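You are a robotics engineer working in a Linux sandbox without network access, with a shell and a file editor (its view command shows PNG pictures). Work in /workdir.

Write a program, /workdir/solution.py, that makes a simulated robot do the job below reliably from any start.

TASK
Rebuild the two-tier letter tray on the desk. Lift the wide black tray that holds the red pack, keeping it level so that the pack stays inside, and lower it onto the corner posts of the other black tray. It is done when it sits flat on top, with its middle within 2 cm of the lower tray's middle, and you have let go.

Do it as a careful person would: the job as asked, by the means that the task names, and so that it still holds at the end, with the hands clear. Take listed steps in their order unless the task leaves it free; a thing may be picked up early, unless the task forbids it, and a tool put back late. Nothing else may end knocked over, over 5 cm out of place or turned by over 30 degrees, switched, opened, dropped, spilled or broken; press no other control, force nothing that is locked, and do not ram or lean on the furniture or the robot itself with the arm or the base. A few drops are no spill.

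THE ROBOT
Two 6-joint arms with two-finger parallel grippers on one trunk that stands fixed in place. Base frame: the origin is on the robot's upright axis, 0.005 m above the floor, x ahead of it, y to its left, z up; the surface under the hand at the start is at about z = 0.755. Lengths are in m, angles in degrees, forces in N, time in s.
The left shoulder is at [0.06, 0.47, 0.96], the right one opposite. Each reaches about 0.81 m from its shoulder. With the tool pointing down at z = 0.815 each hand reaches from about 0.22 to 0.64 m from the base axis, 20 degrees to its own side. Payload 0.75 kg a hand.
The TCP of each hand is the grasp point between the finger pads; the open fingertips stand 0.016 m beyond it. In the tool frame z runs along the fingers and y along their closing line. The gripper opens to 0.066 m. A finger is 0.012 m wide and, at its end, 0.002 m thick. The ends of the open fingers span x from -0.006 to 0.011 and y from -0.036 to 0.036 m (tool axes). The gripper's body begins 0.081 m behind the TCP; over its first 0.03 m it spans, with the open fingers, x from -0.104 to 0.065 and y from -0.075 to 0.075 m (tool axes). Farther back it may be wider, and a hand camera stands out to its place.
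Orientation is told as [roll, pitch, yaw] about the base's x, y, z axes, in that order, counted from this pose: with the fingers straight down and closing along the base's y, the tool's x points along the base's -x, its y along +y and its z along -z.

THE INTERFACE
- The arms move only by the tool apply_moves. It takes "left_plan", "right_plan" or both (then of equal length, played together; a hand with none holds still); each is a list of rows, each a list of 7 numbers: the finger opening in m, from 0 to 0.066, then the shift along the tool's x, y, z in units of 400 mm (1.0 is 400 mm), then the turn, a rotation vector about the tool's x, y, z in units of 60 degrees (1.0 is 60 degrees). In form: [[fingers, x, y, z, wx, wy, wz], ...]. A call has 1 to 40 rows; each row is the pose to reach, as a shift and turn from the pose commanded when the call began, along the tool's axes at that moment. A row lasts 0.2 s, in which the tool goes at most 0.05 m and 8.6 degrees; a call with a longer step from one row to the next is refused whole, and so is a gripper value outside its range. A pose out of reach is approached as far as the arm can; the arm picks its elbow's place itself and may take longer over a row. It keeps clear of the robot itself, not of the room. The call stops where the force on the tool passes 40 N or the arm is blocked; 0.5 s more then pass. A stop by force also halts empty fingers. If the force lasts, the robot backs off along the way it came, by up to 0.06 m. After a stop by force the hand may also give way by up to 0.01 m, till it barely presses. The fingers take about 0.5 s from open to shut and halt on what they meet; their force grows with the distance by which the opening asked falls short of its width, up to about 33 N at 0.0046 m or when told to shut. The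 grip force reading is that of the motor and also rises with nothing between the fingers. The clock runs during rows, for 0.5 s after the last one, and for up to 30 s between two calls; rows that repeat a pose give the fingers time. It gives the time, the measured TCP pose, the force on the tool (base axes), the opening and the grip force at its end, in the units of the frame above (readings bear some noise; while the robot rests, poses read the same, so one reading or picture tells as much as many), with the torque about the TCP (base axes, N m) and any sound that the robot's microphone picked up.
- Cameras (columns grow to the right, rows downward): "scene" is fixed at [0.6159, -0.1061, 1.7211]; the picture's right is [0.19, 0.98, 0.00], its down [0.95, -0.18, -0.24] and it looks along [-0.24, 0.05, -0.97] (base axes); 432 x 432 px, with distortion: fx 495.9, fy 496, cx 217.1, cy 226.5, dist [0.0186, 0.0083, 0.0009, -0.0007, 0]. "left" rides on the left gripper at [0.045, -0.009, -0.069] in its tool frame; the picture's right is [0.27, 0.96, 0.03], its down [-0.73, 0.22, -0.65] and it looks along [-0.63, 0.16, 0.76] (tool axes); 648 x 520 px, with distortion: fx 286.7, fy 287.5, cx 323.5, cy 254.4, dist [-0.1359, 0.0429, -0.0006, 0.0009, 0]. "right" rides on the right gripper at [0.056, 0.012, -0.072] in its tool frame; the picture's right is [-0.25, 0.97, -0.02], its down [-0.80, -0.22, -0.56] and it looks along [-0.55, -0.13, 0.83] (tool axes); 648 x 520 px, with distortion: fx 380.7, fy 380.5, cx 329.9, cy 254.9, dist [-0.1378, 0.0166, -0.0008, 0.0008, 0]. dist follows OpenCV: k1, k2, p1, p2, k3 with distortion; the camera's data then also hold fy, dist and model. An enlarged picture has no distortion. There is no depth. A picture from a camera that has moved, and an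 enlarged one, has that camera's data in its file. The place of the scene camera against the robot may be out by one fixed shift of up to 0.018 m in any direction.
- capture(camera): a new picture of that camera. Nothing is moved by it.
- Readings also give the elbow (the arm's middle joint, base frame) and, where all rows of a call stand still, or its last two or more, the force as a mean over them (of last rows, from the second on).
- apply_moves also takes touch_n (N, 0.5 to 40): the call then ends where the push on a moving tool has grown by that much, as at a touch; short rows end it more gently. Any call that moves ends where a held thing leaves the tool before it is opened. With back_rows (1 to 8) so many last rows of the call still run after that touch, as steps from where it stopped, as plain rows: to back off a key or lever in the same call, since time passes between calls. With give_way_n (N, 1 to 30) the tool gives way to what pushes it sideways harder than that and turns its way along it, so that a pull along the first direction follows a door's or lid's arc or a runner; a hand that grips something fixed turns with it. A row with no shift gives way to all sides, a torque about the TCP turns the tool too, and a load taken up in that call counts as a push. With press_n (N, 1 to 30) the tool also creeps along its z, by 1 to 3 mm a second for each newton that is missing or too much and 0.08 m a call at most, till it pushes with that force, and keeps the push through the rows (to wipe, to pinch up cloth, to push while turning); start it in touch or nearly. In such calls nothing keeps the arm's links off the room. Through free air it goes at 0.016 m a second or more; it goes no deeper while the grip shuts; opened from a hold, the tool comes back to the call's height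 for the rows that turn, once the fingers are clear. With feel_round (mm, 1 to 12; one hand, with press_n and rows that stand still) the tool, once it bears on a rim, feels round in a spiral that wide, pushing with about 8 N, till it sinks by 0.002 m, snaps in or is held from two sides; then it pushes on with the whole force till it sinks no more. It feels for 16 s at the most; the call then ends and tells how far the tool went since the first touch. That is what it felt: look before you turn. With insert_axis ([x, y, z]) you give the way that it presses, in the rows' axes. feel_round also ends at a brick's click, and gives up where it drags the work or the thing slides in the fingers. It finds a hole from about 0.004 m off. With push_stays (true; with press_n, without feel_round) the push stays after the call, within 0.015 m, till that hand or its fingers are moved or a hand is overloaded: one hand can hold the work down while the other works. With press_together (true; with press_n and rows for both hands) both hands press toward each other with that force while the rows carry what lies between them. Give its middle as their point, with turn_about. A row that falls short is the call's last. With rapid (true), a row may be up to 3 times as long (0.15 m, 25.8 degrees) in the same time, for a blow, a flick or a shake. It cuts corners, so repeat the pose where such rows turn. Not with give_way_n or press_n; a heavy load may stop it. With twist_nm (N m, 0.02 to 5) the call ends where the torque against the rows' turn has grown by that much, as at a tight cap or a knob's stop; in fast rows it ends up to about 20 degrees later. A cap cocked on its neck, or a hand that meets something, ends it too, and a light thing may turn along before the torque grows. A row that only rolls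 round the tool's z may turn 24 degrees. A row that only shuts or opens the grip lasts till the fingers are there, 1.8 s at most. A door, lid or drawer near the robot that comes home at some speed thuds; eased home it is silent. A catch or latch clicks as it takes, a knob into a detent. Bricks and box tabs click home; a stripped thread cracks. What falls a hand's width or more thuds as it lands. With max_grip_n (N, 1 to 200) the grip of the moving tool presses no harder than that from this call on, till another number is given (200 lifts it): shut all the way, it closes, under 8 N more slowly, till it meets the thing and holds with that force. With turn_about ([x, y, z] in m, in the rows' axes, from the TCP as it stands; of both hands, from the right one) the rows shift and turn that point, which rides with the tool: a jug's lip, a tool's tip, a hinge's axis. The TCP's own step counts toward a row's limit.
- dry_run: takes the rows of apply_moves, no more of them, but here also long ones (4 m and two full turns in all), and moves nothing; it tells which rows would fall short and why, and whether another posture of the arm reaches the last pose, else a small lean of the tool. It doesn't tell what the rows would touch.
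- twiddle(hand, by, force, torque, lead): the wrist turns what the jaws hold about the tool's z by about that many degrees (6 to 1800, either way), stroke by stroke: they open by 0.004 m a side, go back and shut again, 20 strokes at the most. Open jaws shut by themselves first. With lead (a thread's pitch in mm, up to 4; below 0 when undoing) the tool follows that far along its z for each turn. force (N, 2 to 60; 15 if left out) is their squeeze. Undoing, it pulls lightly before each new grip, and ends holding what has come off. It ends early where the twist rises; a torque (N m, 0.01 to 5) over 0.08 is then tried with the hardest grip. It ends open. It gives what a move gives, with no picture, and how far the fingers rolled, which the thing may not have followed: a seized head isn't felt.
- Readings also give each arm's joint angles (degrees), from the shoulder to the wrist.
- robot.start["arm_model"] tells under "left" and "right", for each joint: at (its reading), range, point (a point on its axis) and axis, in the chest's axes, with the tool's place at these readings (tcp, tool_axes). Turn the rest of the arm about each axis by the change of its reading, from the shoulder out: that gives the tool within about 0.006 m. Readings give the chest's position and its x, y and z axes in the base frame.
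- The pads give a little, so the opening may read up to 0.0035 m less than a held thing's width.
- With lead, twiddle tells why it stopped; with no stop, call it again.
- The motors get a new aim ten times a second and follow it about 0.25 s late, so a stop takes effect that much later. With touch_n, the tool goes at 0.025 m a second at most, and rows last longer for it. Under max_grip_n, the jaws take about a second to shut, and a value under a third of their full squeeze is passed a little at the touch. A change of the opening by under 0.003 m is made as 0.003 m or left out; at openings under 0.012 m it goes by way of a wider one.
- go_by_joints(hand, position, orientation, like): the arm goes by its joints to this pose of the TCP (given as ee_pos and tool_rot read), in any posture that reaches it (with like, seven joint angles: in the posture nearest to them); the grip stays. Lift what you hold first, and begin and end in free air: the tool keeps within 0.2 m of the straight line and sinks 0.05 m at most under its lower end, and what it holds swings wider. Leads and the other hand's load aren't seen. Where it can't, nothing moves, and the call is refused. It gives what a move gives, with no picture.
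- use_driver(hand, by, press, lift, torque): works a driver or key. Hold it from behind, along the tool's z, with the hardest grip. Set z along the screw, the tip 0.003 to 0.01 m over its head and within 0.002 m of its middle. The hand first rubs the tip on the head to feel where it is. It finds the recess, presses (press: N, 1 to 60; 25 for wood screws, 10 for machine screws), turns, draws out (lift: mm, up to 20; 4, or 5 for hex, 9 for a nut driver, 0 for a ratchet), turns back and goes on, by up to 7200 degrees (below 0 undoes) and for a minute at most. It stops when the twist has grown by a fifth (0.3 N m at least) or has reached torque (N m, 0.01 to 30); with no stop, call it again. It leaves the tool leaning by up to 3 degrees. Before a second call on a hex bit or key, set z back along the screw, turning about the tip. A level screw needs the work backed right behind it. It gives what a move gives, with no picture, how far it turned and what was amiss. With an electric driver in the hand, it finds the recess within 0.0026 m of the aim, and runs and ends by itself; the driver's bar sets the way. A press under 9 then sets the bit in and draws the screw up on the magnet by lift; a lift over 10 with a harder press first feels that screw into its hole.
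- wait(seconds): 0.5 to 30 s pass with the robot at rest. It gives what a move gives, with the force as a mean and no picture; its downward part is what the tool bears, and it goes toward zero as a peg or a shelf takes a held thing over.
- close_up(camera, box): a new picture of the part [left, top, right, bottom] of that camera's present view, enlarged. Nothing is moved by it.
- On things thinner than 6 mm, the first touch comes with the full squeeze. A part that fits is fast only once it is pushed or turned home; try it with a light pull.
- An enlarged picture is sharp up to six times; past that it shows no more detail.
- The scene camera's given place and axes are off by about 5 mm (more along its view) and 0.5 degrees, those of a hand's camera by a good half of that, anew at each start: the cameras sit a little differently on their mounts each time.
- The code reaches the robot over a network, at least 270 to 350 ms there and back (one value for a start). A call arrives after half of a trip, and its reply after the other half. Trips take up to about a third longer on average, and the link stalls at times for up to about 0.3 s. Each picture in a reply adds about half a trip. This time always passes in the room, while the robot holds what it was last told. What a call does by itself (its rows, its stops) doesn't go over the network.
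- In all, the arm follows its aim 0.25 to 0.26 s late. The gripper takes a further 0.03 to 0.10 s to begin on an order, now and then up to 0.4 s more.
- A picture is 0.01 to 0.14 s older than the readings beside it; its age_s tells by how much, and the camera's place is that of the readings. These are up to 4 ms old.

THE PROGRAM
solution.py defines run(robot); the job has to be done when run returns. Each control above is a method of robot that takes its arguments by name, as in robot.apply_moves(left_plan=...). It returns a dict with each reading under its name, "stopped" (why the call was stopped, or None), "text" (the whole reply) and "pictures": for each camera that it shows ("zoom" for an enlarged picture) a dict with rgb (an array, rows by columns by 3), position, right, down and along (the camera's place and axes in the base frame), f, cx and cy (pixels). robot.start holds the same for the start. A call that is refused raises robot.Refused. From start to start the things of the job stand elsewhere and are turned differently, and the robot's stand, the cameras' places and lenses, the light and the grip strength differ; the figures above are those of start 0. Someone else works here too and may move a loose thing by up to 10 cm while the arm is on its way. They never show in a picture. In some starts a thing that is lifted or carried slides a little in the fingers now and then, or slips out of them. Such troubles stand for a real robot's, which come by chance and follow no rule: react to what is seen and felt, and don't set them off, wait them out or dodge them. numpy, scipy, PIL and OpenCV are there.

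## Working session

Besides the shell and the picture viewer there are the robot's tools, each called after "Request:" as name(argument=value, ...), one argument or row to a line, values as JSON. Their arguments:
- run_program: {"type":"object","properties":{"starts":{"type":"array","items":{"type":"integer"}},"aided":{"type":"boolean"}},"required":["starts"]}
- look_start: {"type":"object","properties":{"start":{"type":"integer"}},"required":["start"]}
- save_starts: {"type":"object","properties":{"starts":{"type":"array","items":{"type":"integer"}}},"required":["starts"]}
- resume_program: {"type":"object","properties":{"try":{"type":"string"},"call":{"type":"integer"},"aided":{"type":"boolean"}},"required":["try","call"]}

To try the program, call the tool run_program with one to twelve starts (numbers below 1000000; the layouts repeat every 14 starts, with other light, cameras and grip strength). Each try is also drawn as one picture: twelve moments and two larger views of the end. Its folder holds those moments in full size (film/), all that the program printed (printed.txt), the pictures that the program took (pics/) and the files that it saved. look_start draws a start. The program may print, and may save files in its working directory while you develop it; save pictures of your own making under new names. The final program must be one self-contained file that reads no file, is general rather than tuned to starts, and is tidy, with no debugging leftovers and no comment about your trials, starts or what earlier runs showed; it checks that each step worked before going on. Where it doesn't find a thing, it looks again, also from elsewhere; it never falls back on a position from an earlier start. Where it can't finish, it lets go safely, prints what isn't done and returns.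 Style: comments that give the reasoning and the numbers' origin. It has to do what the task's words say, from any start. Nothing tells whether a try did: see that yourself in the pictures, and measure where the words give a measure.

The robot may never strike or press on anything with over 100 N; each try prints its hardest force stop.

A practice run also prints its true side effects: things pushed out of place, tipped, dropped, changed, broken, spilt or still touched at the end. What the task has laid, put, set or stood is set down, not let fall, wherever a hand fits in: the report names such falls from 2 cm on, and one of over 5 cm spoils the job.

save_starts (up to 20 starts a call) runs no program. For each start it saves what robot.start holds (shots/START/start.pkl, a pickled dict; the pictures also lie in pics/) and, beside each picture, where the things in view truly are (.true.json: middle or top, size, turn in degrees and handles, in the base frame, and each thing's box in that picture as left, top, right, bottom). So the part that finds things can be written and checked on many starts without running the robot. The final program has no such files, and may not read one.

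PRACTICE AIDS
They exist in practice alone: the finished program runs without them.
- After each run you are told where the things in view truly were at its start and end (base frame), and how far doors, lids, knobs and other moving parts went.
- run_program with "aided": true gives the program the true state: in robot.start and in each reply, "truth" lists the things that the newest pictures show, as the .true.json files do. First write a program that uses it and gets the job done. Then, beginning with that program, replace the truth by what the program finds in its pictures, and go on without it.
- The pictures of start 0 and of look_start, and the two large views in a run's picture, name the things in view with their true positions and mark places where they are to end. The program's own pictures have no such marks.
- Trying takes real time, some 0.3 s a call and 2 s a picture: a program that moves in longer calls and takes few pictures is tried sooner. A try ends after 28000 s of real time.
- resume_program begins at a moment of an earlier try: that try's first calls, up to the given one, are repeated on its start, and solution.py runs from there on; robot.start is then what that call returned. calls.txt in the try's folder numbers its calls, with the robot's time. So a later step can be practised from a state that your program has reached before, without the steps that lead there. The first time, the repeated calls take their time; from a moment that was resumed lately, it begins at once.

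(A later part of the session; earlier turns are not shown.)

Request:
run_program(
  starts=[0,1,3],
  aided=true,
)

```text
start 0: the program ran to its end; ended at 104 s after 81 calls; force stops 0; side effects: none; picture: runs/007_start0/film.png
truly, at the start (base frame, m): upper letter tray middle [0.536, -0.27, 0.785], turned 3.0 degrees; lower letter tray middle [0.454, 0.06, 0.785], turned -84.0 degrees; memory stick pack middle [0.501, -0.252, 0.768], turned 13.0 degrees; order form middle [0.454, 0.06, 0.758], its own corners [[0.364, -0.098, 0.758], [0.573, -0.077, 0.759], [0.543, 0.219, 0.759], [0.334, 0.197, 0.758]], 100% lying open; HDMI cable box middle [0.721, 0.075, 0.895], turned 100.0 degrees; HDMI cable box middle [0.751, 0.081, 0.895], turned 100.0 degrees
truly, at the end (base frame, m): upper letter tray middle [0.454, 0.063, 0.845], turned -84.0 degrees; lower letter tray middle [0.454, 0.06, 0.785], turned -84.0 degrees

start 1: the program ran to its end; ended at 42 s after 27 calls; force stops 0; side effects: desk tray1 is still touched; picture: runs/007_start1/film.png
truly, at the start (base frame, m): upper letter tray middle [0.57, -0.324, 0.786], turned 2.0 degrees; lower letter tray middle [0.478, -0.032, 0.786], turned -177.0 degrees; order form middle [0.478, -0.032, 0.759], its own corners [[0.324, 0.065, 0.759], [0.335, -0.145, 0.759], [0.632, -0.13, 0.759], [0.621, 0.08, 0.759]], 100% lying open; memory stick pack middle [0.535, -0.306, 0.768], turned 12.0 degrees
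truly, at the end (base frame, m): upper letter tray middle [0.57, -0.315, 0.81], turned 3.0 degrees; lower letter tray middle [0.478, -0.032, 0.786], turned -177.0 degrees; memory stick pack middle [0.534, -0.294, 0.797], turned 13.0 degrees; order form middle [0.478, -0.032, 0.759], its own corners [[0.324, 0.065, 0.759], [0.335, -0.145, 0.759], [0.632, -0.13, 0.759], [0.621, 0.08, 0.759]], 100% lying open; prepaid card middle [0.733, -0.074, 0.756], turned 15.0 degrees; payment leaflet middle [0.814, -0.357, 0.756], its own corners [[0.982, -0.427, 0.756], [0.937, -0.222, 0.756], [0.647, -0.286, 0.756], [0.692, -0.491, 0.756]], 100% lying open; top-up card middle [0.832, -0.08, 0.756], turned 142.0 degrees; HDMI cable box middle [0.784, 0.084, 0.887], turned 73.0 degrees; HDMI cable box middle [0.811, 0.076, 0.887], turned 73.0 degrees; cable display middle [0.846, 0.063, 0.909], turned 73.0 degrees; HDMI cable box middle [0.838, 0.068, 0.887], turned 73.0 degrees; HDMI cable box middle [0.865, 0.06, 0.887], turned 73.0 degrees; gift card middle [0.963, -0.153, 0.756], turned 38.0 degrees; HDMI cable box middle [0.892, 0.052, 0.887], turned 73.0 degrees; HDMI cable box middle [0.919, 0.044, 0.887], turned 73.0 degrees
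the held tray is not seen where the hand is

start 3: the program ran to its end; ended at 27 s after 19 calls; force stops 0; side effects: none; picture: runs/007_start3/film.png
truly, at the start (base frame, m): upper letter tray middle [0.451, -0.064, 0.795], turned -1.0 degrees; lower letter tray middle [0.523, 0.195, 0.795], turned -3.0 degrees; memory stick pack middle [0.417, -0.043, 0.777], turned 9.0 degrees; order form middle [0.523, 0.195, 0.768], its own corners [[0.665, 0.082, 0.768], [0.677, 0.291, 0.769], [0.381, 0.309, 0.769], [0.368, 0.1, 0.768]], 100% lying open
truly, at the end (base frame, m): upper letter tray middle [0.451, -0.064, 0.795], turned -1.0 degrees; lower letter tray middle [0.523, 0.195, 0.795], turned -3.0 degrees; memory stick pack middle [0.417, -0.043, 0.777], turned 9.0 degrees; payment leaflet middle [0.776, -0.261, 0.765], its own corners [[0.935, -0.348, 0.765], [0.912, -0.139, 0.765], [0.616, -0.173, 0.765], [0.64, -0.382, 0.765]], 100% lying open; prepaid card middle [0.734, 0.028, 0.765], turned 91.0 degrees; order form middle [0.523, 0.195, 0.768], its own corners [[0.665, 0.082, 0.768], [0.677, 0.291, 0.769], [0.381, 0.309, 0.769], [0.368, 0.1, 0.768]], 100% lying open; top-up card middle [0.826, 0.007, 0.765], turned 70.0 degrees
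the upper tray is no longer where it was
```

```bash
cd /workdir; tail -n 60 runs/007_*/dbg.txt; ls runs/007_start0/pics | head -12
```

```text
==> runs/007_start0/dbg.txt <==
8 6s standing [ 163.7  110.4  172.0  107.5] <s1.00 d0.2 q1.72> | {'u': (536, -270, 785, 3, 0), 'l': (454, 60, 785, -84, 0)}
13 6s standing [ 126.4  102.5  146.8  118.4] <s0.99 d0.2 q1.47>
15 20s sight right [ 15.1   3.0 -13.6  -0.4   1.2  -0.6] <s0.99 d0.6 q1.67>
19 26s still there 2.9 <s0.87 d2.3 q1.58>
20 30s at wall [ 0.5  0.1  1.3 -0.1 -0.1  0.0]
23 34s track [-0.8 -2.1  2.2  0.9 -0.4  0.1] <s0.97 d2.2 q1.62> | {'u': (532, -273, 794, 3, 1)}
25 38s track [-1.2 -1.6 -8.8 -2.8  1.5  0.2] <s1.00 d2.2 q1.78> | {'u': (534, -270, 856, 3, 3)}
29 38s       [ -1.1  -1.5 -10.4  -3.0   2.0   0.3] <s1.00 d0.5 q1.70>
29 38s legs [('right', -1, 0, -9, 25)]
32 53s track [ 2.3  0.5  6.3  1.5 -1.6  0.1] <s0.99 d1.2 q1.52> | {'u': (455, 59, 876, -84, 2)}
36 53s       [ 2.4  0.8  6.0  1.5 -1.2  0.1] <s0.97 d0.3 q1.59>
38 59s track [ 0.6 -1.8  1.6  1.3 -0.7 -0.1] <s0.94 d1.7 q1.53> | {'u': (453, 62, 859, -84, 0)}
42 59s       [-0.8  1.5 -4.3  0.4  0.3  0.1] <s0.95 d0.3 q1.50>
42 59s height 15.0 along [-3.1 -1.7] across [ 0.7 -1.2] above [ 13.1  12.0  15.9  14.9]
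44 64s track [-3.0 -0.1 -3.5  0.5  2.4  0.0] <s0.87 d1.3 q1.53> | {'u': (455, 60, 850, -84, 0)}
48 64s       [-2.7  0.1 -5.1  0.2  2.6 -0.0] <s0.79 d0.3 q1.49>
48 64s height 6.0 along [ 0.7 -0.8] across [-3.2 -1.1] above [-6.6  3.7 -3.9  6.4]
50 69s track [-3.6  0.9 -5.7  1.0  2.0  0.1] <s0.88 d1.4 q1.50> | {'u': (454, 61, 850, -84, 2)}
54 69s       [ 2.7 -0.8  8.3 -0.5 -2.5  0.1] <s0.98 d0.3 q1.53>
54 69s height 6.0 along [ 0.5  1.4] across [ 2.2  1.2] above [ 15.1   7.6   9.3   1.7]
56 74s track [-3.4 -2.1 -2.6  1.7  3.0 -0.1] <s0.83 d1.7 q1.46> | {'u': (453, 62, 851, -84, 0)}
60 74s       [-0.2  1.2 -5.3  0.7  0.1 -0.0] <s0.93 d0.3 q1.47>
60 74s height 6.0 along [-3.0 -2.4] across [ 0.4 -0.4] above [ 3.4  1.7  6.7  5.0]
62 79s track [ 1.1 -2.8  5.7  0.7 -0.7 -0.1] <s0.95 d1.7 q1.54> | {'u': (453, 61, 848, -84, 0)}
66 79s       [ 0.6 -2.0  3.4  0.9 -0.1 -0.1] <s0.88 d0.3 q1.54>
66 79s height -2.0 along [ 0.9  0.9] across [ 0.2  0.2] above [ 2.6  0.9  8.5  6.7]
68 84s track [-4.3  3.1 -6.7  0.3  2.4  0.4] <s0.92 d1.3 q1.54> | {'u': (454, 63, 845, -84, 0)}
72 84s       [-3.9  3.3 -8.3  0.2  2.6  0.3] <s0.80 d0.3 q1.48>
72 84s height -3.0 along [-3.6 -3.3] across [-2.2 -2.4] above [-13.9  -3.9  -9.5   0.5]
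81 101s standing [ 132.4  113.7  136.9  119.6] <s0.87 d0.2 q1.37>
81 101s FINAL along [-1.8 -1.6] across [ 1.0  0.7] above [ 2.7  2.3  2.2  1.8]
81 101s END

==> runs/007_start1/dbg.txt <==
8 6s standing [ 159.6  121.3  164.4  112.6] <s0.99 d0.2 q1.64> | {'u': (570, -324, 786, 2, 0), 'l': (478, -32, 786, -177, 0)}
13 6s standing [ 148.9  123.4  150.2  116.5] <s0.92 d0.3 q1.50>
15 24s sight right [ -2.6  11.9 -16.1  -0.8   2.1  -0.2] <s1.00 d1.2 q1.72>
17 28s still there 10.6 <s1.00 d1.4 q1.68>
18 31s at wall [-0.3 -0.1 -0.5 -0.2  0.4 -0.2]
21 36s track [ 0.1  0.0  1.8 -1.7 -0.2  0.3] <s1.00 d1.4 q1.74> | {'u': (565, -323, 793, 2, 2)}
23 39s track [-0.8  1.3 -4.1  0.5 -0.5  0.3] <s0.40 d3.2 q0.70> | {'u': (570, -315, 810, 3, 12)}
27 39s       [-2.3 -1.3  3.4 -2.4  1.5  0.3] <s0.43 d0.6 q0.87>
27 39s END

==> runs/007_start3/dbg.txt <==
8 7s standing [ 130.3  110.6  153.2  106.8] <s0.94 d0.2 q1.53> | {'u': (451, -64, 795, -1, 0), 'l': (523, 195, 795, -3, 0)}
13 7s standing [ 156.9  125.2  163.3  107.8] <s0.97 d0.3 q1.63>
15 20s sight right [-4.1  4.0  6.2 -0.3  0.5 -1.3] <s0.95 d0.8 q1.60>
19 27s still there 15.8 <s0.89 d1.3 q1.21>
19 27s END
000_left.json
000_left.png
000_right.json
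000_right.png
000_scene.json
000_scene.png
004_scene.json
004_scene.png
005_zoom.json
005_zoom.png
006_zoom.json
006_zoom.png
```

```bash
cd /workdir && cat build.sh && wc -l dev/*.py && cat dev/p1_geometry.py dev/p2_vision.py
```

```text
#!/bin/bash
cd /workdir
if [ "$1" = final ]; then cat dev/p[0-9]_*.py | grep -v '# DBG$' > solution.py; else cat dev/p[0-9]_*.py dev/devtail.py > solution.py; fi
python3 -m py_compile solution.py && wc -l solution.py
   13 dev/an1.py
   38 dev/devtail.py
   48 dev/exp_base.py
   22 dev/lib.py
  120 dev/p1_geometry.py
  275 dev/p2_vision.py
  173 dev/p3_arm.py
  197 dev/p4_plan.py
  253 dev/p5_job.py
   14 dev/t1.py
    7 dev/t2.py
   16 dev/t3.py
   20 dev/t4.py
 1196 total
import copy
import itertools

import cv2
import numpy as np
from scipy import ndimage
from scipy.spatial.transform import Rotation

# ---------------------------------------------------------------------------
# Poses: 4 x 4 matrices; lengths in m, angles in degrees.
# ---------------------------------------------------------------------------


def pose(at=(0, 0, 0), turn=(0, 0, 0)):
    """The pose at a place, turned by a rotation vector."""
    T = np.eye(4)
    T[:3, :3] = cv2.Rodrigues(np.radians(np.asarray(turn, float)))[0]
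    T[:3, 3] = at
    return T


def inv(T):
    return np.linalg.inv(T)


def carry(T, points):
    return np.asarray(points) @ T[:3, :3].T + T[:3, 3]


def nudged(T, step):
    """T shifted by step[:3] and turned about its origin by step[3:] (base axes)."""
    out = pose(turn=step[3:]) @ T
    out[:3, 3] = T[:3, 3] + step[:3]
    return out


def step_to(A, B):
    """The step for which nudged(A, step) is B."""
    turn = Rotation.from_matrix(B[:3, :3] @ A[:3, :3].T).as_rotvec(degrees=True)
    return np.r_[B[:3, 3] - A[:3, 3], turn]


def raised(T, height):
    return pose((0, 0, height)) @ T


def yaw_of(T):
    return np.degrees(np.arctan2(T[1, 0], T[0, 0]))


def tilt_of(T):
    return np.degrees(np.arccos(np.clip(T[2, 2], -1, 1)))


def wrapped(angle):
    return (angle + 180) % 360 - 180


def norm(v):
    return np.linalg.norm(v, axis=-1)


def box(low, high):
    """A convex solid as rows (normal, offset): inside, normal . p + offset <= 0."""
    return np.c_[np.r_[np.eye(3), -np.eye(3)], np.r_[-np.asarray(high), low]]


def face(normal, point):
    normal = np.asarray(normal) / norm(normal)
    return [np.r_[normal, -normal @ point]]


def placed(solids, T):
    return [solid @ inv(T) for solid in solids]


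def hidden(eye, points, solids):
    """Which points lie behind one of the solids, seen from the eye."""
    out = np.zeros(len(points), bool)
    for solid in solids:
        rate = (points - eye) @ solid[:, :3].T + 1e-12
        meet = -(solid[:, :3] @ eye + solid[:, 3]) / rate
        enter = np.where(rate < 0, meet, 0).max(1)
        leave = np.where(rate > 0, meet, 1).min(1)
        out |= enter < leave
    return out


# ---------------------------------------------------------------------------
# The tray, an A4 letter tray measured in close-ups. Its origin is the middle
# of its underside; x runs from the open end to the back wall, z up.
# ---------------------------------------------------------------------------

HALF_LENGTH, HALF_WIDTH, HEIGHT = 0.160, 0.118, 0.060
SIDE_WALL, BACK_WALL, FLOOR = 0.0046, 0.003, 0.003     # thicknesses
BEVEL_LENGTH, NOSE_HEIGHT = 0.050, 0.017               # side walls at the open end
PACK_TOP = 0.022                                       # the pack is 19 mm thick


def tray_shape():
    """The tray's convex edges (pairs of points) and its convex parts."""
    x, y, z = HALF_LENGTH, HALF_WIDTH, HEIGHT
    inner = y - SIDE_WALL
    outline = [(-x, 0), (-x, NOSE_HEIGHT), (BEVEL_LENGTH - x, z), (x, z), (x, 0), (-x, 0)]
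    edges = []
    for side in (-1, 1):
        for across, line in ((y, outline), (inner, outline[:4])):
            corners = [(a, side * across, b) for a, b in line]
            edges += zip(corners, corners[1:])
    for a, b in ((-x, 0), (-x, FLOOR), (x, 0), (x, z), (x - BACK_WALL, z)):
        edges.append(((a, -inner, b), (a, inner, b)))
    bevel = face((NOSE_HEIGHT - z, 0, BEVEL_LENGTH), (-x, 0, NOSE_HEIGHT))
    parts = [box((-x, -y, 0), (x, y, FLOOR)),
             box((x - BACK_WALL, -y, 0), (x, y, z)),
             np.r_[box((-x, -y, 0), (x, -inner, z)), bevel],
             np.r_[box((-x, inner, 0), (x, y, z)), bevel]]
    return np.array(edges), parts


TRAY_EDGES, TRAY_PARTS = tray_shape()


# ---------------------------------------------------------------------------
# Seeing
# ---------------------------------------------------------------------------


class View:
    """A picture, its camera, and the solids that are known to be in the way."""

    def __init__(self, picture, blockers=()):
        self.rgb = np.array(picture["rgb"], np.float32)
        self.eye = np.array(picture["position"], float)
        self.axes = np.array([picture[k] for k in ("right", "down", "along")], float)
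        self.focal = np.array([picture["f"], picture.get("fy", picture["f"])], float)
        self.centre = np.array([picture["cx"], picture["cy"]], float)
        self.lens = np.array(picture.get("dist", np.zeros(5)), float)
        self.size = np.array(self.rgb.shape[1::-1])
        self.blockers = list(blockers)

    def project(self, points):
        """Pixels of points; far outside the picture for those out of the lens's field."""
        local = (points - self.eye) @ self.axes.T
        depth = np.maximum(local[..., 2], 1e-3)
        x, y = local[..., 0] / depth, local[..., 1] / depth
        k1, k2, p1, p2, k3 = self.lens
        r2 = x * x + y * y
        gain = 1 + r2 * (k1 + r2 * (k2 + r2 * k3))
        bent = np.stack([x * gain + 2 * p1 * x * y + p2 * (r2 + 2 * x * x),
                         y * gain + 2 * p2 * x * y + p1 * (r2 + 2 * y * y)], -1)
        # Past about 58 degrees off the axis the lens polynomial may fold back.
        return np.where((r2 < 2.5)[..., None], bent * self.focal + self.centre, -1e4)

    def holds(self, pixels, margin=0):
        return ((pixels >= margin) & (pixels <= self.size - 1 - margin)).all(-1)

    def sample(self, pixels, image):
        return cv2.remap(image, pixels.astype(np.float32), None, cv2.INTER_LINEAR,
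                         borderMode=cv2.BORDER_REPLICATE)

    def pixels_per_m(self, point):
        return self.focal[0] / norm(point - self.eye)

    def shrunk(self, times):
        small = copy.copy(self)
        small.rgb = cv2.resize(self.rgb, None, fx=1 / times, fy=1 / times,
                               interpolation=cv2.INTER_AREA)
        small.focal, small.centre = self.focal / times, (self.centre + 0.5) / times - 0.5
        small.size = np.array(small.rgb.shape[1::-1])
        return small

    def behind(self, tray):
        """The same view with one more tray in the way."""
        view = copy.copy(self)
        if tray is not None:
            view.blockers = self.blockers + placed(TRAY_PARTS, tray)
        return view


PIECE = 12          # px of edge that are averaged into one measurement
FINE = 0.5          # px between the samples across an edge


def edge_pieces(view, T):
    """The visible pieces of a tray's edges: their pixels, their normals, how they
    move with a step of the tray, and whether they are part of its outline (then
    the normal points outward)."""
    points, ways = [], []
    for a, b in carry(T, TRAY_EDGES):
        way = (b - a) / norm(b - a)
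        sight = (a + b) / 2 - view.eye
        seen_length = norm(np.cross(b - a, sight)) / norm(sight)
        n = min(int(seen_length * view.pixels_per_m((a + b) / 2) / PIECE + 0.3), 80)
        points += [a + (b - a) * (k + 0.5) / n for k in range(n)]
        ways += [way] * n
    points, ways = np.reshape(points, (-1, 3)), np.reshape(ways, (-1, 3))
    sights = (points - view.eye) / norm(points - view.eye)[:, None]
    parts = placed(TRAY_PARTS, T)
    # Tested 1 mm ahead of the edge, so that the edge does not hide itself.
    keep = view.holds(view.project(points), PIECE / 2)
    keep &= ~hidden(view.eye, points - 0.001 * sights, parts + view.blockers)
    points, ways, sights = points[keep], ways[keep], sights[keep]

    aside = np.cross(ways, sights)
    aside *= 2e-4 / norm(aside)[:, None]
    free = [~hidden(view.eye, view.eye + 9 * (points + s * aside - view.eye), parts)
            for s in (1, -1)]
    aside[free[1]] *= -1
    pixels = view.project(points)
    normals = (view.project(points + 1e-4 * ways) - pixels)[:, ::-1] * (1, -1)
    normals /= norm(normals)[:, None] + 1e-12
    normals *= np.sign(((view.project(points + aside) - pixels) * normals).sum(1))[:, None]
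    by_shift = np.stack([((view.project(points + 1e-5 * e) - pixels) * normals).sum(1) / 1e-5
                         for e in np.eye(3)], 1)
    by_turn = np.radians(np.cross(points - T[:3, 3], by_shift))
    return pixels, normals, np.c_[by_shift, by_turn], free[0] | free[1]


def edge_peaks(view, pixels, normals, outline, offsets):
    """For each piece and offset along its normal: how clearly the picture has an
    edge there (0 to 1), and that edge's exact offset."""
    along = normals[:, ::-1] * (1, -1)
    across = pixels[:, None] + normals[:, None] * offsets[:, None]
    strip = np.mean([view.sample(across + k * along[:, None], view.rgb)
                     for k in np.linspace(-0.45, 0.45, 10) * PIECE], 0)
    slope = ndimage.gaussian_filter1d(strip, 0.6 / FINE, axis=1, order=1) / FINE
    size = np.sqrt((slope ** 2).mean(2))
    before, after = np.roll(size, 1, 1), np.roll(size, -1, 1)
    peak = (size > before) & (size >= after) & view.holds(across, 1)
    peak[:, [0, -1]] = False
    exact = offsets + FINE * peak * (after - before) / (2 * (2 * size - before - after) + 1e-9)
    # An edge has to stand out from the halo that a camera's sharpening draws within
    # 3 px of a stronger one, and from the grain. Edges between black faces are
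    # faint, so each is weighed against the brightness round it.
    halo = 0.3 * ndimage.maximum_filter1d(size, int(6 / FINE) + 1, axis=1)
    grain = 2 * np.percentile(size, 20) + 0.2
    clear = np.maximum(size - np.maximum(halo, grain), 0)
    strength = peak * clear / (clear + grain + 0.4 * np.sqrt(strip.mean(2)))
    # A black tray is seldom lighter than what lies beyond its outline.
    return strength * np.where(outline[:, None] & (slope.mean(2) < 0), 0.3, 1), exact


class Fit:
    """A tray's pose; the share of its visible outline that pictures confirm; and
    how far (m) its corners may be off, going by the edges that were found."""

    def __init__(self, T, support=0.0, doubt=np.inf, score=0.0):
        self.T, self.support, self.doubt, self.score = T, support, doubt, score


def fit_once(views, T, expected, spread, reach, tries):
    """Moves the model from T onto the edges that lie within reach (px).

    For small steps the edges move in proportion to the step, so many guesses can be
    drawn to the edges at once. The first ones are random; later ones hop from the
    best so far, so that the fit does not stay on the wrong face of a wall."""
    offsets = np.arange(-reach, reach + FINE, FINE)
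    found = []
    for view in views:
        pixels, normals, motion, outline = edge_pieces(view, T)
        if len(pixels):
            found.append((motion, outline, *edge_peaks(view, pixels, normals, outline, offsets)))
    if sum(f[1].sum() for f in found) < 10 or not any(f[2].any() for f in found):
        return Fit(T)
    motion, outline, strength, exact = (np.concatenate(f) for f in zip(*found))
    share = np.where(outline, 1.0, 0.6)
    products = (motion[:, :, None] * motion[:, None]).reshape(-1, 36)
    prior, home = inv(spread), step_to(T, expected)
    rows = np.arange(len(motion)) * len(offsets)
    widths = [w for w in (5.6, 2.8) if w <= reach / 5] + [1.4, 0.7]
    pulls, aims = {}, {}
    for width in widths:
        kernel = np.exp(-0.5 * np.minimum(((offsets[:, None] - offsets) / width) ** 2, 60))
        pulls[width] = (strength @ kernel).ravel()
        aims[width] = ((strength * exact) @ kernel).ravel() / (pulls[width] + 1e-9)

    def cells(steps):
        at = np.rint((steps @ motion.T + reach) / FINE)
        return rows + np.clip(at, 0, len(offsets) - 1).astype(int)

    def settle(steps, widths):
        for width in np.repeat(widths, 4):
            at = cells(steps)
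            pull = pulls[width][at]
            weight = share * pull / (pull + 0.15) / width ** 2
            stiffness = (weight @ products).reshape(-1, 6, 6) + prior
            load = (weight * aims[width][at]) @ motion + prior @ home
            steps = np.linalg.solve(stiffness, load[..., None])[..., 0]
        met = pulls[0.7][cells(steps)]
        score = np.log1p(met / 0.15) @ share - ((steps - home) @ prior * (steps - home)).sum(1)
        k = score.argmax()
        return score[k], steps[k], met[k], stiffness[k]

    best = settle(np.zeros((1, 6)), [0.7, 0.7])
    random = np.random.default_rng(0)
    scatter = inv(prior + products.mean(0).reshape(6, 6) / (reach / 5) ** 2)
    give = motion @ inv(prior + motion.T @ motion)     # moves one piece, the others least
    give /= (give * motion).sum(1, keepdims=True) + 1e-12
    for stage in range(4 if tries else 0):
        if stage == 0:
            trial = settle(random.normal(size=(tries, 6)) @ np.linalg.cholesky(scatter).T, widths)
        else:
            odds = strength.ravel().astype(float) ** 2
            peak = random.choice(strength.size, tries, p=odds / odds.sum())
            piece = peak // len(offsets)
            miss = exact.ravel()[peak] - motion[piece] @ best[1]
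            trial = settle(best[1] + give[piece] * miss[:, None], [1.4, 0.7])
        best = max(best, trial, key=lambda result: result[0])
    score, step, met, stiffness = best
    variance = np.diag(inv(stiffness))
    doubt = np.sqrt(variance[:3].sum() + variance[3:].sum() * np.radians(HALF_LENGTH) ** 2)
    return Fit(nudged(T, step), (met[outline] > 0.1).mean(), doubt, score / share.sum())


def spread_of(shift, turn, tilt=None, lift=None, pivot=(0, 0, 0)):
    """The covariance of a step that may well come to shift (m) and turn, or to tilt
    and lift where these differ; it turns about pivot (from the tray's origin)."""
    tilt, lift = tilt or turn, lift or shift
    lever = np.eye(6)
    lever[:3, 3:] = np.radians(np.cross(pivot, np.eye(3))).T
    return lever @ np.diag(np.square([shift, shift, lift, tilt, tilt, turn])) @ lever.T


def fit_tray(views, expected, spread, first=None):
    """The tray near an expected pose; the search begins there or at first."""
    variance = np.diag(spread)
    likely = np.sqrt(variance[:2].max()) + np.radians(np.sqrt(variance[5])) * HALF_WIDTH
    scale = max(view.pixels_per_m(expected[:3, 3]) for view in views)
    wide = int(np.clip(2 * scale * likely, 12, 60))
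    fit = Fit(expected if first is None else first)
    for reach, tries in ((wide, 120), (max(wide // 2, 12), 60), (12, 0)):
        fit = fit_once(views, fit.T, expected, spread, reach, tries)
    return fit


def best_of(fits):
    return max(fits, key=lambda fit: fit.score)


def red_spots(view, T):
    """Where the pack's red shows in a tray (tray frame), and on what share of its floor."""
    spots = np.array(list(itertools.product(np.linspace(-0.145, 0.145, 40),
                                            np.linspace(-0.10, 0.10, 28), [PACK_TOP])))
    points = carry(T, spots)
    pixels = view.project(points)
    seen = view.holds(pixels) & ~hidden(view.eye, points, view.behind(T).blockers)
    if seen.sum() < 50:
        return spots[:0], 0.0
    red, green, _ = view.sample(pixels[None, seen], view.rgb)[0].T
    # Glare may bleach the red to pink, so it is judged against the rest of the floor.
    redness = (red - green) / (red + green + 20)
    is_red = (redness > max(np.median(redness), 0) + 0.09) & (red > 70)
    return spots[seen][is_red], is_red.mean()


def tray_guesses(view, floor_z, count):
    """Level poses at which the picture shows a dark-rimmed box of a tray's size.

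    For each heading the picture is laid out flat, once at the height of the rim and
    once at that of the underside, so that the outline becomes rows and columns."""
    cell = 0.004
    ticks = np.arange(-190, 191) * cell              # covers all that the arms reach
    flat = np.stack(np.meshgrid(ticks, ticks, [0.0], indexing="ij"), -1)[:, :, 0]
    middle = np.array([0.45, 0, floor_z])
    grey = cv2.GaussianBlur(np.sqrt(view.rgb.mean(2) + 6), (0, 0), 0.8)
    maps = [view.sample(view.project(flat + middle + (0, 0, z)), grey) for z in (0, HEIGHT)]
    halves = [round(HALF_LENGTH / cell), round(HALF_WIDTH / cell)]
    guesses = []
    for yaw in range(0, 180, 3):
        frame = pose(middle, (0, 0, yaw))
        eye = carry(inv(frame), view.eye)
        warp = cv2.getRotationMatrix2D((190, 190), -yaw, 1)
        turned = [cv2.warpAffine(m, warp, m.shape, borderMode=cv2.BORDER_REPLICATE) for m in maps]
        walls, ends = {}, {}
        for axis, side in itertools.product((0, 1), (-1, 1)):
            low, high = (np.tanh(np.maximum(side * np.gradient(m, axis=axis), 0) / 0.5)
                         for m in turned)
            # Seen from outside, a wall's outline is its foot; from inside, its rim.
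            outside = np.expand_dims(side * (eye[axis] - ticks) > 0, 1 - axis)
            for store, edge in ((walls, np.where(outside, low, high)), (ends, low)):
                line = ndimage.uniform_filter1d(edge, 2 * halves[1 - axis], axis=1 - axis)
                store[axis, side] = np.roll(np.sqrt(line + 0.01), -side * halves[axis], axis)
        for back in (1, -1):
            score = walls[1, 1] + walls[1, -1] + walls[0, back] + 0.6 * ends[0, -back]
            tops = np.argwhere((score == cv2.dilate(score, np.ones((9, 9)))) & (score > 1.8))
            guesses += [(score[i, j], frame @ pose(flat[i, j], (0, 0, 90 - 90 * back)))
                        for i, j in tops]
    chosen = []
    for _, T in sorted(guesses, key=lambda guess: -guess[0]):
        if all(norm(T[:3, 3] - C[:3, 3]) > 0.025 or abs(wrapped(yaw_of(T) - yaw_of(C))) > 12
               for C in chosen):
            chosen.append(T)
            if len(chosen) == count:
                break
    return chosen
```

```bash
cd /workdir && cat dev/p3_arm.py dev/p4_plan.py
```

```text
# ---------------------------------------------------------------------------
# The arms
# ---------------------------------------------------------------------------

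FINGERS_DOWN = pose(turn=(0, 180, 0))
WIDE_OPEN = 0.066
FINGERTIP = 0.016           # beyond the TCP
# How far friction keeps each joint behind its command (half its lost motion on
# reversing). The shoulder's comes to a centimetre at the hand.
LAG = np.array([0.12, 1.05, 0.35, 0.12, 0.2, 0.15])


class Trouble(Exception):
    """A step has not worked; the text says what was seen or felt."""


def about(axis, angle):
    return pose(turn=np.eye(3)["xyz".index(axis)] * angle)


class Arm:
    """One arm. Its methods take and give poses as the motors read them; as_read and
    as_seen translate from and to the scene camera's frame, in which trays are kept."""

    def __init__(self, robot, readings, name):
        self.robot, self.readings, self.name = robot, readings, name
        model = robot.start["arm_model"][name]
        points = np.array([*model["point"], model["tcp"]]) + robot.start["chest position"]
        self.shoulder = points[1]
        self.links = norm(np.diff(points[[1, 3, 5, 7]], axis=0))
        # Here the shoulder and elbow count from the straight arm, so their ranges shift.
        self.limits = np.delete(np.array(model["range"], float), 2, 0)
        self.limits[1:3] += (self.joints()[1:3] - np.array(model["at"])[[1, 3]])[:, None]
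        self.command = self.tcp()
        self.droop = np.zeros(6)        # command less reading, apart from LAG
        self.opening = WIDE_OPEN
        self.shift = np.zeros(3)        # a place as read, less that place as seen
        self.skew = np.eye(4)           # the true tool in the tool as read
        # The hand's camera, with the fingers in its view, in the tool's frame.
        self.camera = View(robot.start["pictures"][name], self.fingers(WIDE_OPEN))
        self.camera.eye = carry(inv(self.tcp()), self.camera.eye)
        self.camera.axes = self.camera.axes @ self.tcp()[:3, :3]

    def tcp(self):
        T = pose(self.readings[self.name + "_ee_pos"])
        angles = self.readings[self.name + "_tool_rot"]
        T[:3, :3] = Rotation.from_euler("xyz", angles, degrees=True).as_matrix()
        return T @ FINGERS_DOWN

    def joints(self):
        return self.solve(self.tcp())[0]

    def width(self):
        return self.readings[self.name + "_gripper_width"]

    def as_read(self, T):
        return pose(self.shift) @ T @ inv(self.skew)

    def as_seen(self, T):
        return pose(-self.shift) @ T @ self.skew

    def solve(self, T):
        """Joint angles (elbow up, wrist bent down) for one pose or an array of them,
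        and the wrist's distance from the shoulder."""
        upper, fore, hand = self.links
        wrist = T[..., :3, 3] - hand * T[..., :3, 2] - self.shoulder
        span = norm(wrist)
        swing = np.arctan2(wrist[..., 1], wrist[..., 0])
        bend = np.arccos(np.clip((span ** 2 - upper ** 2 - fore ** 2) / (2 * upper * fore), -1, 1))
        dip = (np.arctan2(norm(wrist[..., :2]), wrist[..., 2])
               - np.arctan2(fore * np.sin(bend), upper + fore * np.cos(bend)))
        forearm = Rotation.from_euler("ZY", np.stack([swing, dip + bend], -1).reshape(-1, 2))
        rest = forearm.inv().as_matrix().reshape(T[..., :3, :3].shape) @ T[..., :3, :3]
        angles = [swing, dip, bend, np.arctan2(rest[..., 1, 2], rest[..., 0, 2]),
                  np.arccos(np.clip(rest[..., 2, 2], -1, 1)),
                  np.arctan2(rest[..., 2, 1], -rest[..., 2, 0])]
        return np.degrees(np.stack(angles, -1)), span

    def frames(self, q):
        """The poses of the elbow, the wrist and the TCP; z runs along each link."""
        upper, fore, hand = (pose((0, 0, length)) for length in self.links)
        elbow = pose(self.shoulder) @ about("z", q[0]) @ about("y", q[1]) @ upper
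        wrist = elbow @ about("y", q[2]) @ about("z", q[3]) @ fore
        return elbow, wrist, wrist @ about("y", q[4]) @ about("z", q[5]) @ hand

    def fingers(self, width):
        """Wedges round the two fingers, in the tool's frame, with 3 mm to spare."""
        inner, tip = width / 2 - 0.003, FINGERTIP + 0.003
        wedge = np.r_[box((-0.04, inner, -0.09), (0.04, inner + 0.05, tip)),
                      face((0, 1, 0.55), (0, inner + 0.009, tip)),
                      face((1, 0, 0.15), (0.014, 0, tip)),
                      face((-1, 0, 0.15), (-0.009, 0, tip))]
        return [wedge, wedge * (1, -1, 1, 1)]

    def solids(self, q):
        """Generous boxes round the whole arm, in the scene camera's frame."""
        elbow, wrist, tcp = (self.as_seen(T) for T in self.frames(q))
        link = [box((-0.05, -0.05, -0.32), (0.05, 0.05, 0.04))]
        hand = [box((-0.05, -0.09, -0.14), (0.05, 0.09, -0.07)),
                box((-0.13, -0.04, -0.16), (0.08, 0.04, -0.06)),
                box((-0.05, -0.05, -0.23), (0.05, 0.05, -0.07))]
        return placed(link, elbow) + placed(link, wrist) + placed(hand + self.fingers(0), tcp)

    def look(self):
        """A picture from the hand's camera, placed as the hand is read."""
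        picture = self.robot.capture(camera=self.name)["pictures"][self.name]
        return View(picture, placed(self.fingers(self.width()), self.tcp()))

    def send(self, commands):
        """Plays commanded poses as rows, then rests for two rows to settle."""
        poses = [self.command]
        for T in commands:
            first, step = poses[-1], step_to(poses[-1], T)
            n = int(max(norm(step[:3]) / 0.048, norm(step[3:]) / 8.2)) + 1     # a row's limits
            poses += [nudged(first, step * k / n) for k in range(1, n + 1)]
        poses = poses[1:] + poses[-1:] * 2
        for k in range(0, len(poses), 40):
            part = poses[k:k + 40]
            steps = [step_to(np.eye(4), inv(self.command) @ T) for T in part]
            rows = [np.r_[self.opening, s[:3] / 0.4, s[3:] / 60].tolist() for s in steps]
            reply = self.robot.apply_moves(**{self.name + "_plan": rows})
            self.readings.update(reply)
            if reply["stopped"]:
                self.command, self.droop = self.tcp(), np.zeros(6)
                raise Trouble(f"the {self.name} arm was stopped: {reply['stopped']}")
            self.command = part[-1]

    def follow(self, path):
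        """Goes through joint angles, each command leading by the joint's lag."""
        start = last = self.joints()
        lead = self.solve(self.command)[0] - start
        commands, way = [], np.zeros(6)
        for q in path:
            moving = abs(q - last) > 0.04          # less is lost in the readings' rounding
            way = np.where(moving, np.sign(q - last), way)
            last = np.where(moving, q, last)
            lead = np.where(moving, self.droop + way * LAG, lead)
            commands.append(self.frames(q + lead)[2])
        self.send(commands)
        # What a joint missed is put down to droop; half of it after a short move,
        # where sticking and slipping scatter the result by some 0.15 degrees.
        trust = np.where(abs(path[-1] - start) > 2, 0.8, 0.5) * abs(way)
        self.droop += trust * np.clip(path[-1] - self.joints(), -2, 2)

    def glide(self, poses, pace=0.025):
        """Goes through poses along straight lines, by pace (m) a row. A degree counts
        as 5 mm: so far it swings the far corner of a held tray."""
        path, first = [], self.tcp()
        for T in poses:
            step = step_to(first, T)
            n = int(max(norm(step[:3]), 0.005 * norm(step[3:])) / pace) + 1
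            path += [nudged(first, step * k / n) for k in range(1, n + 1)]
            first = T
        self.follow(self.solve(np.array(path))[0])

    def swing(self, T):
        """Goes to a pose by the joints, so that none of them passes its range."""
        first, last = self.joints(), self.solve(T)[0]
        self.follow(np.linspace(first, last, int(abs(last - first).max() / 5) + 2)[1:])

    def settle(self, T, within=0.002):
        """Repeats the last bit of a move till the readings agree with its aim."""
        for _ in range(3):
            step = step_to(self.tcp(), T)
            if norm(step[:3]) < within and norm(step[3:]) < 1:
                return
            self.glide([T], 0.005)

    def set_fingers(self, opening):
        self.opening = opening
        self.send([self.command] * 2)


# ---------------------------------------------------------------------------
# Planning: which hand takes which wall, and which way the tray travels
# ---------------------------------------------------------------------------

BALANCE_X = 0.010       # centre of mass: the back wall draws it back, the pack forward
GRIP_DEPTH = 0.024      # TCP under the rim; the fingertips stay 17 mm over the floor
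ASTRIDE = 0.028         # opening for passing over a wall: 12 mm of play a side
SAG = 3.5               # the pads let a tray that hangs by one wall dip by so much
CLEARANCE = 0.028       # of the carried tray over the other one's rim
STAND_FRONT = 0.20      # the robot's own stand ends at x = 0.17


class Grip:
    """A hand on the middle of a side wall (side: 1 left, -1 right). It may lean
    along the wall, which brings its wrist nearer to its shoulder."""

    def __init__(self, arm, side, facing, lean, along=BALANCE_X):
        self.arm, self.side, self.facing, self.lean = arm, side, facing, lean
        spot = pose((along, side * (HALF_WIDTH - SIDE_WALL / 2), HEIGHT - GRIP_DEPTH))
        tool = about("z", facing) @ about("y", -lean) @ FINGERS_DOWN
        # The true TCP in the tray's frame, while the tray stands and while it hangs.
        self.standing = spot @ tool
        self.hanging = spot @ about("x", -side * SAG) @ tool
        self.cost = 0.3 * (lean / 25) ** 2 + ((along - BALANCE_X) / 0.02) ** 2

    def tcp_for(self, tray):
        return self.arm.as_read(tray @ self.hanging)

    def tray(self):
        return self.arm.as_seen(self.arm.tcp()) @ inv(self.hanging)


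def all_grips(arms):
    """Past these leans the gripper's body or its camera would come down on the rim."""
    return [Grip(*choice) for choice in
            itertools.product(arms, (1, -1), (0, 180), (-18, -9, 0, 9, 18, 25))]


def strain(arm, tcps):
    """How awkward poses are: 0 where the arm is at ease, about 1 where it is nearly
    stretched or its wrist nearly straight, and infinite where it is no use trying."""
    q, span = arm.solve(tcps)
    slack = arm.links[:2].sum() - span
    room = np.minimum(q - arm.limits[:, 0], arm.limits[:, 1] - q).min(-1)
    cost = (np.maximum(0.065 - slack, 0) / 0.045) ** 2
    cost += (np.maximum(50 - q[..., 4], 0) / 25) ** 2 + (np.maximum(25 - room, 0) / 15) ** 2
    return np.where((slack > 0.008) & (q[..., 4] > 15) & (room > 5), cost, np.inf)


def crowding(grip, upper, lower, pack):
    """A cost for bringing the fingers down next to the other tray or the pack."""
    # The fingers' backs: 2 mm thick at the tip and about 0.5 mm more per mm upward.
    backs = [(x, side * (ASTRIDE / 2 + 0.002 + 0.5 * up), FINGERTIP - up)
             for x in (-0.01, 0.015) for side in (1, -1) for up in np.arange(0, 0.051, 0.005)]
    backs = carry(grip.standing, backs)
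    points = carry(inv(lower) @ upper, backs)
    gap = min((points @ part[:, :3].T + part[:, 3]).max(1).min() for part in TRAY_PARTS)
    cost = 10 * max(1 - gap / 0.008, 0)
    if len(pack):
        cost += 10 * max(1 - norm(backs[:, None] - pack).min() / 0.008, 0)
    return cost


RIM_POINTS = np.array([(x * HALF_LENGTH, y * HALF_WIDTH, 0, 1)
                       for x, y in itertools.product(np.linspace(-1, 1, 5), repeat=2)
                       if max(abs(x), abs(y)) == 1])


class FreeRoom:
    """The part of the desk that the tray may sweep: where the two trays stand, between
    them, and from there to the robot. Beyond it, tall things may stand."""

    CELL, CORNER = 0.005, np.array([0.0, -1.2])

    def __init__(self, *trays):
        rims = [(RIM_POINTS @ T.T)[:, :2] for T in trays]
        between = np.concatenate(rims)
        between[:, 0] = np.minimum(between[:, 0], min(rim[:, 0].max() for rim in rims) - 0.03)
        taken = np.ones((240, 480), np.uint8)
        for points in rims + [between]:
            points = np.r_[points, points * (0, 1)]
            cells = np.rint((points - self.CORNER) / self.CELL).astype(np.int32)
            cv2.fillConvexPoly(taken, cv2.convexHull(cells[:, ::-1].copy()), 0)
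        self.depth = self.CELL * (ndimage.distance_transform_edt(taken)
                                  - ndimage.distance_transform_edt(1 - taken))

    def beyond(self, points):
        """How far points lie outside the free room (below 0 inside it)."""
        cells = np.rint((points[..., :2] - self.CORNER) / self.CELL).astype(int)
        cells = np.clip(cells, 0, np.array(self.depth.shape) - 1)
        return self.depth[cells[..., 0], cells[..., 1]]


def tray_routes(upper, lower):
    """Level routes from over the upper tray's place to over the lower tray, as arrays
    of poses, with their costs. Each has two straight legs and turns on them or between."""
    start, end = upper[:2, 3], lower[:2, 3]
    vias = [(start + end) / 2]
    vias += [(x, start[1] + part * (end[1] - start[1]))
             for x in np.arange(0.37, 0.54, 0.02) for part in (0, 0.25, 0.5, 0.75, 1)]
    short = wrapped(yaw_of(lower) - yaw_of(upper))
    # Both open ends should face one way; back to front is the last resort.
    turns = [(short, 0), (wrapped(short + 180), 12)]
    if abs(short) > 120:
        turns.append((short - 360 * np.sign(short), 0))
    timings = [(0, 1), (0.5, 0.5), (1, 1), (0, 0), (0.25, 0.75), (0.5, 1), (0, 0.5)]
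    tracks, costs = [], []
    for via, (turn, cost), timing in itertools.product(vias, turns, timings):
        corners = np.c_[[start, via, via, end], yaw_of(upper) + turn * np.array([0, *timing, 1])]
        gone = np.r_[0, np.cumsum(norm(np.diff(corners, axis=0) * (1, 1, 0.003)) + 1e-6)]
        tracks.append([np.interp(np.linspace(0, gone[-1], 25), gone, c) for c in corners.T])
        costs.append(cost + gone[-1])
    x, y, yaw = np.transpose(tracks, (1, 0, 2))
    routes = np.tile(pose((0, 0, lower[2, 3] + HEIGHT + CLEARANCE)), (*x.shape, 1, 1))
    routes[..., 0, 3], routes[..., 1, 3] = x, y
    routes[..., 0, 0] = routes[..., 1, 1] = np.cos(np.radians(yaw))
    routes[..., 1, 0] = np.sin(np.radians(yaw))
    routes[..., 0, 1] = -routes[..., 1, 0]

    rims = RIM_POINTS @ routes.swapaxes(-1, -2)
    beyond = FreeRoom(upper, lower).beyond(rims).max(2)
    costs = np.array(costs) + (np.maximum(beyond.max(1), 0) / 0.015) ** 2
    costs += np.maximum(beyond + 0.02, 0).mean(1) / 0.02         # rather keep 2 cm inside it
    nearest = min(STAND_FRONT, rims[:, [0, -1], :, 0].min() - 0.001)
    costs[rims[..., 0].min((1, 2)) < nearest] = np.inf
    keep = costs < costs.min() + 25
    return routes[keep], costs[keep]


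def plan_carry(arms, upper, lower, pack=(), held=None):
    """The cheapest way to bring the tray over the lower one, as one or two legs of
    (grip, poses). With two, the other hand takes the opposite wall on the way."""
    routes, costs = tray_routes(upper, lower)
    so_far, from_here = {}, {}
    for grip in all_grips(arms) + ([held] if held else []):
        along = strain(grip.arm, grip.tcp_for(routes))
        landing = strain(grip.arm, grip.tcp_for(raised(routes[:, -1:], -CLEARANCE)))
        rest = np.maximum(np.maximum.accumulate(along[:, ::-1], 1)[:, ::-1], landing)
        if np.isfinite(rest).any():
            from_here[grip] = rest
        if grip is held:
            so_far[grip] = np.maximum.accumulate(along, 1)
            so_far[grip][:, 0] = 0          # it may hand over where it is
        elif held is None:
            taking = max(strain(grip.arm, grip.arm.as_read(raised(upper, z) @ grip.standing))
                         for z in (0, 0.06))
            if np.isfinite(taking):
                so_far[grip] = (np.maximum(np.maximum.accumulate(along, 1), taking)
                                + grip.cost + crowding(grip, upper, lower, pack))

    best, legs = np.inf, None
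    for first, before in so_far.items():
        if first in from_here:
            total = costs + before[:, -1] + from_here[first][:, -1]
            r = total.argmin()
            if total[r] < best:
                best, legs = total[r], [(first, routes[r])]
        for second, after in from_here.items():
            if second.arm is first.arm or second.side == first.side:
                continue
            # Each hand has to be on its own side, or the arms would cross.
            left = first if first.arm.name == "left" else second
            own_side = left.side * routes[..., 1, 1]
            total = costs[:, None] + before + after + second.cost + HANDOVER_COST + 1 - own_side
            total += after[:, -1:] + np.where(own_side > 0.75, 0, np.inf)
            r, k = np.unravel_index(total.argmin(), total.shape)
            if total[r, k] < best:
                best, legs = total[r, k], [(first, routes[r, :k + 1]), (second, routes[r, k:])]
    if legs is None:
        raise Trouble("no hand reaches from the one tray to the other")
    return legs


HANDOVER_COST = 3


def viewpoints(grip, tray, room):
    """TCP poses from which the hand's camera sees most of a tray, the best first."""
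    arm, rated = grip.arm, []
    level = pose(tray[:3, 3], (0, 0, yaw_of(tray)))
    for back, aside, up, lean in itertools.product((0.05, 0.10, 0.15, 0.20), (0, 0.06, 0.12),
                                                   (0.19, 0.25), (-20, -5, 10)):
        T = (level @ pose((0, grip.side * aside, up), (0, 0, grip.facing))
             @ pose((-back, 0, 0), (0, -lean, 0)) @ FINGERS_DOWN)
        cost = strain(arm, arm.as_read(T)) + abs(lean - grip.lean) / 40
        # The hand stands out 0.13 m ahead of its fingers and 0.08 m to the other sides.
        hand = carry(T, [(-0.13, 0, -0.12), (0.08, 0, -0.12), (0, 0.08, -0.1), (0, -0.08, -0.1)])
        cost += (max(room.beyond(hand).max(), 0) / 0.015) ** 2
        if np.isfinite(cost):
            _, _, motion, outline = edge_pieces(arm.camera, inv(T) @ tray)
            known = motion[outline].T @ motion[outline] + inv(spread_of(0.02, 5))
            variance = np.diag(inv(known))
            doubt = np.sqrt(variance[:3].sum() + variance[3:].sum() * np.radians(HALF_LENGTH) ** 2)
            rated.append((cost + doubt / 0.002, T))
    return [T for _, T in sorted(rated, key=lambda pair: pair[0])]
```

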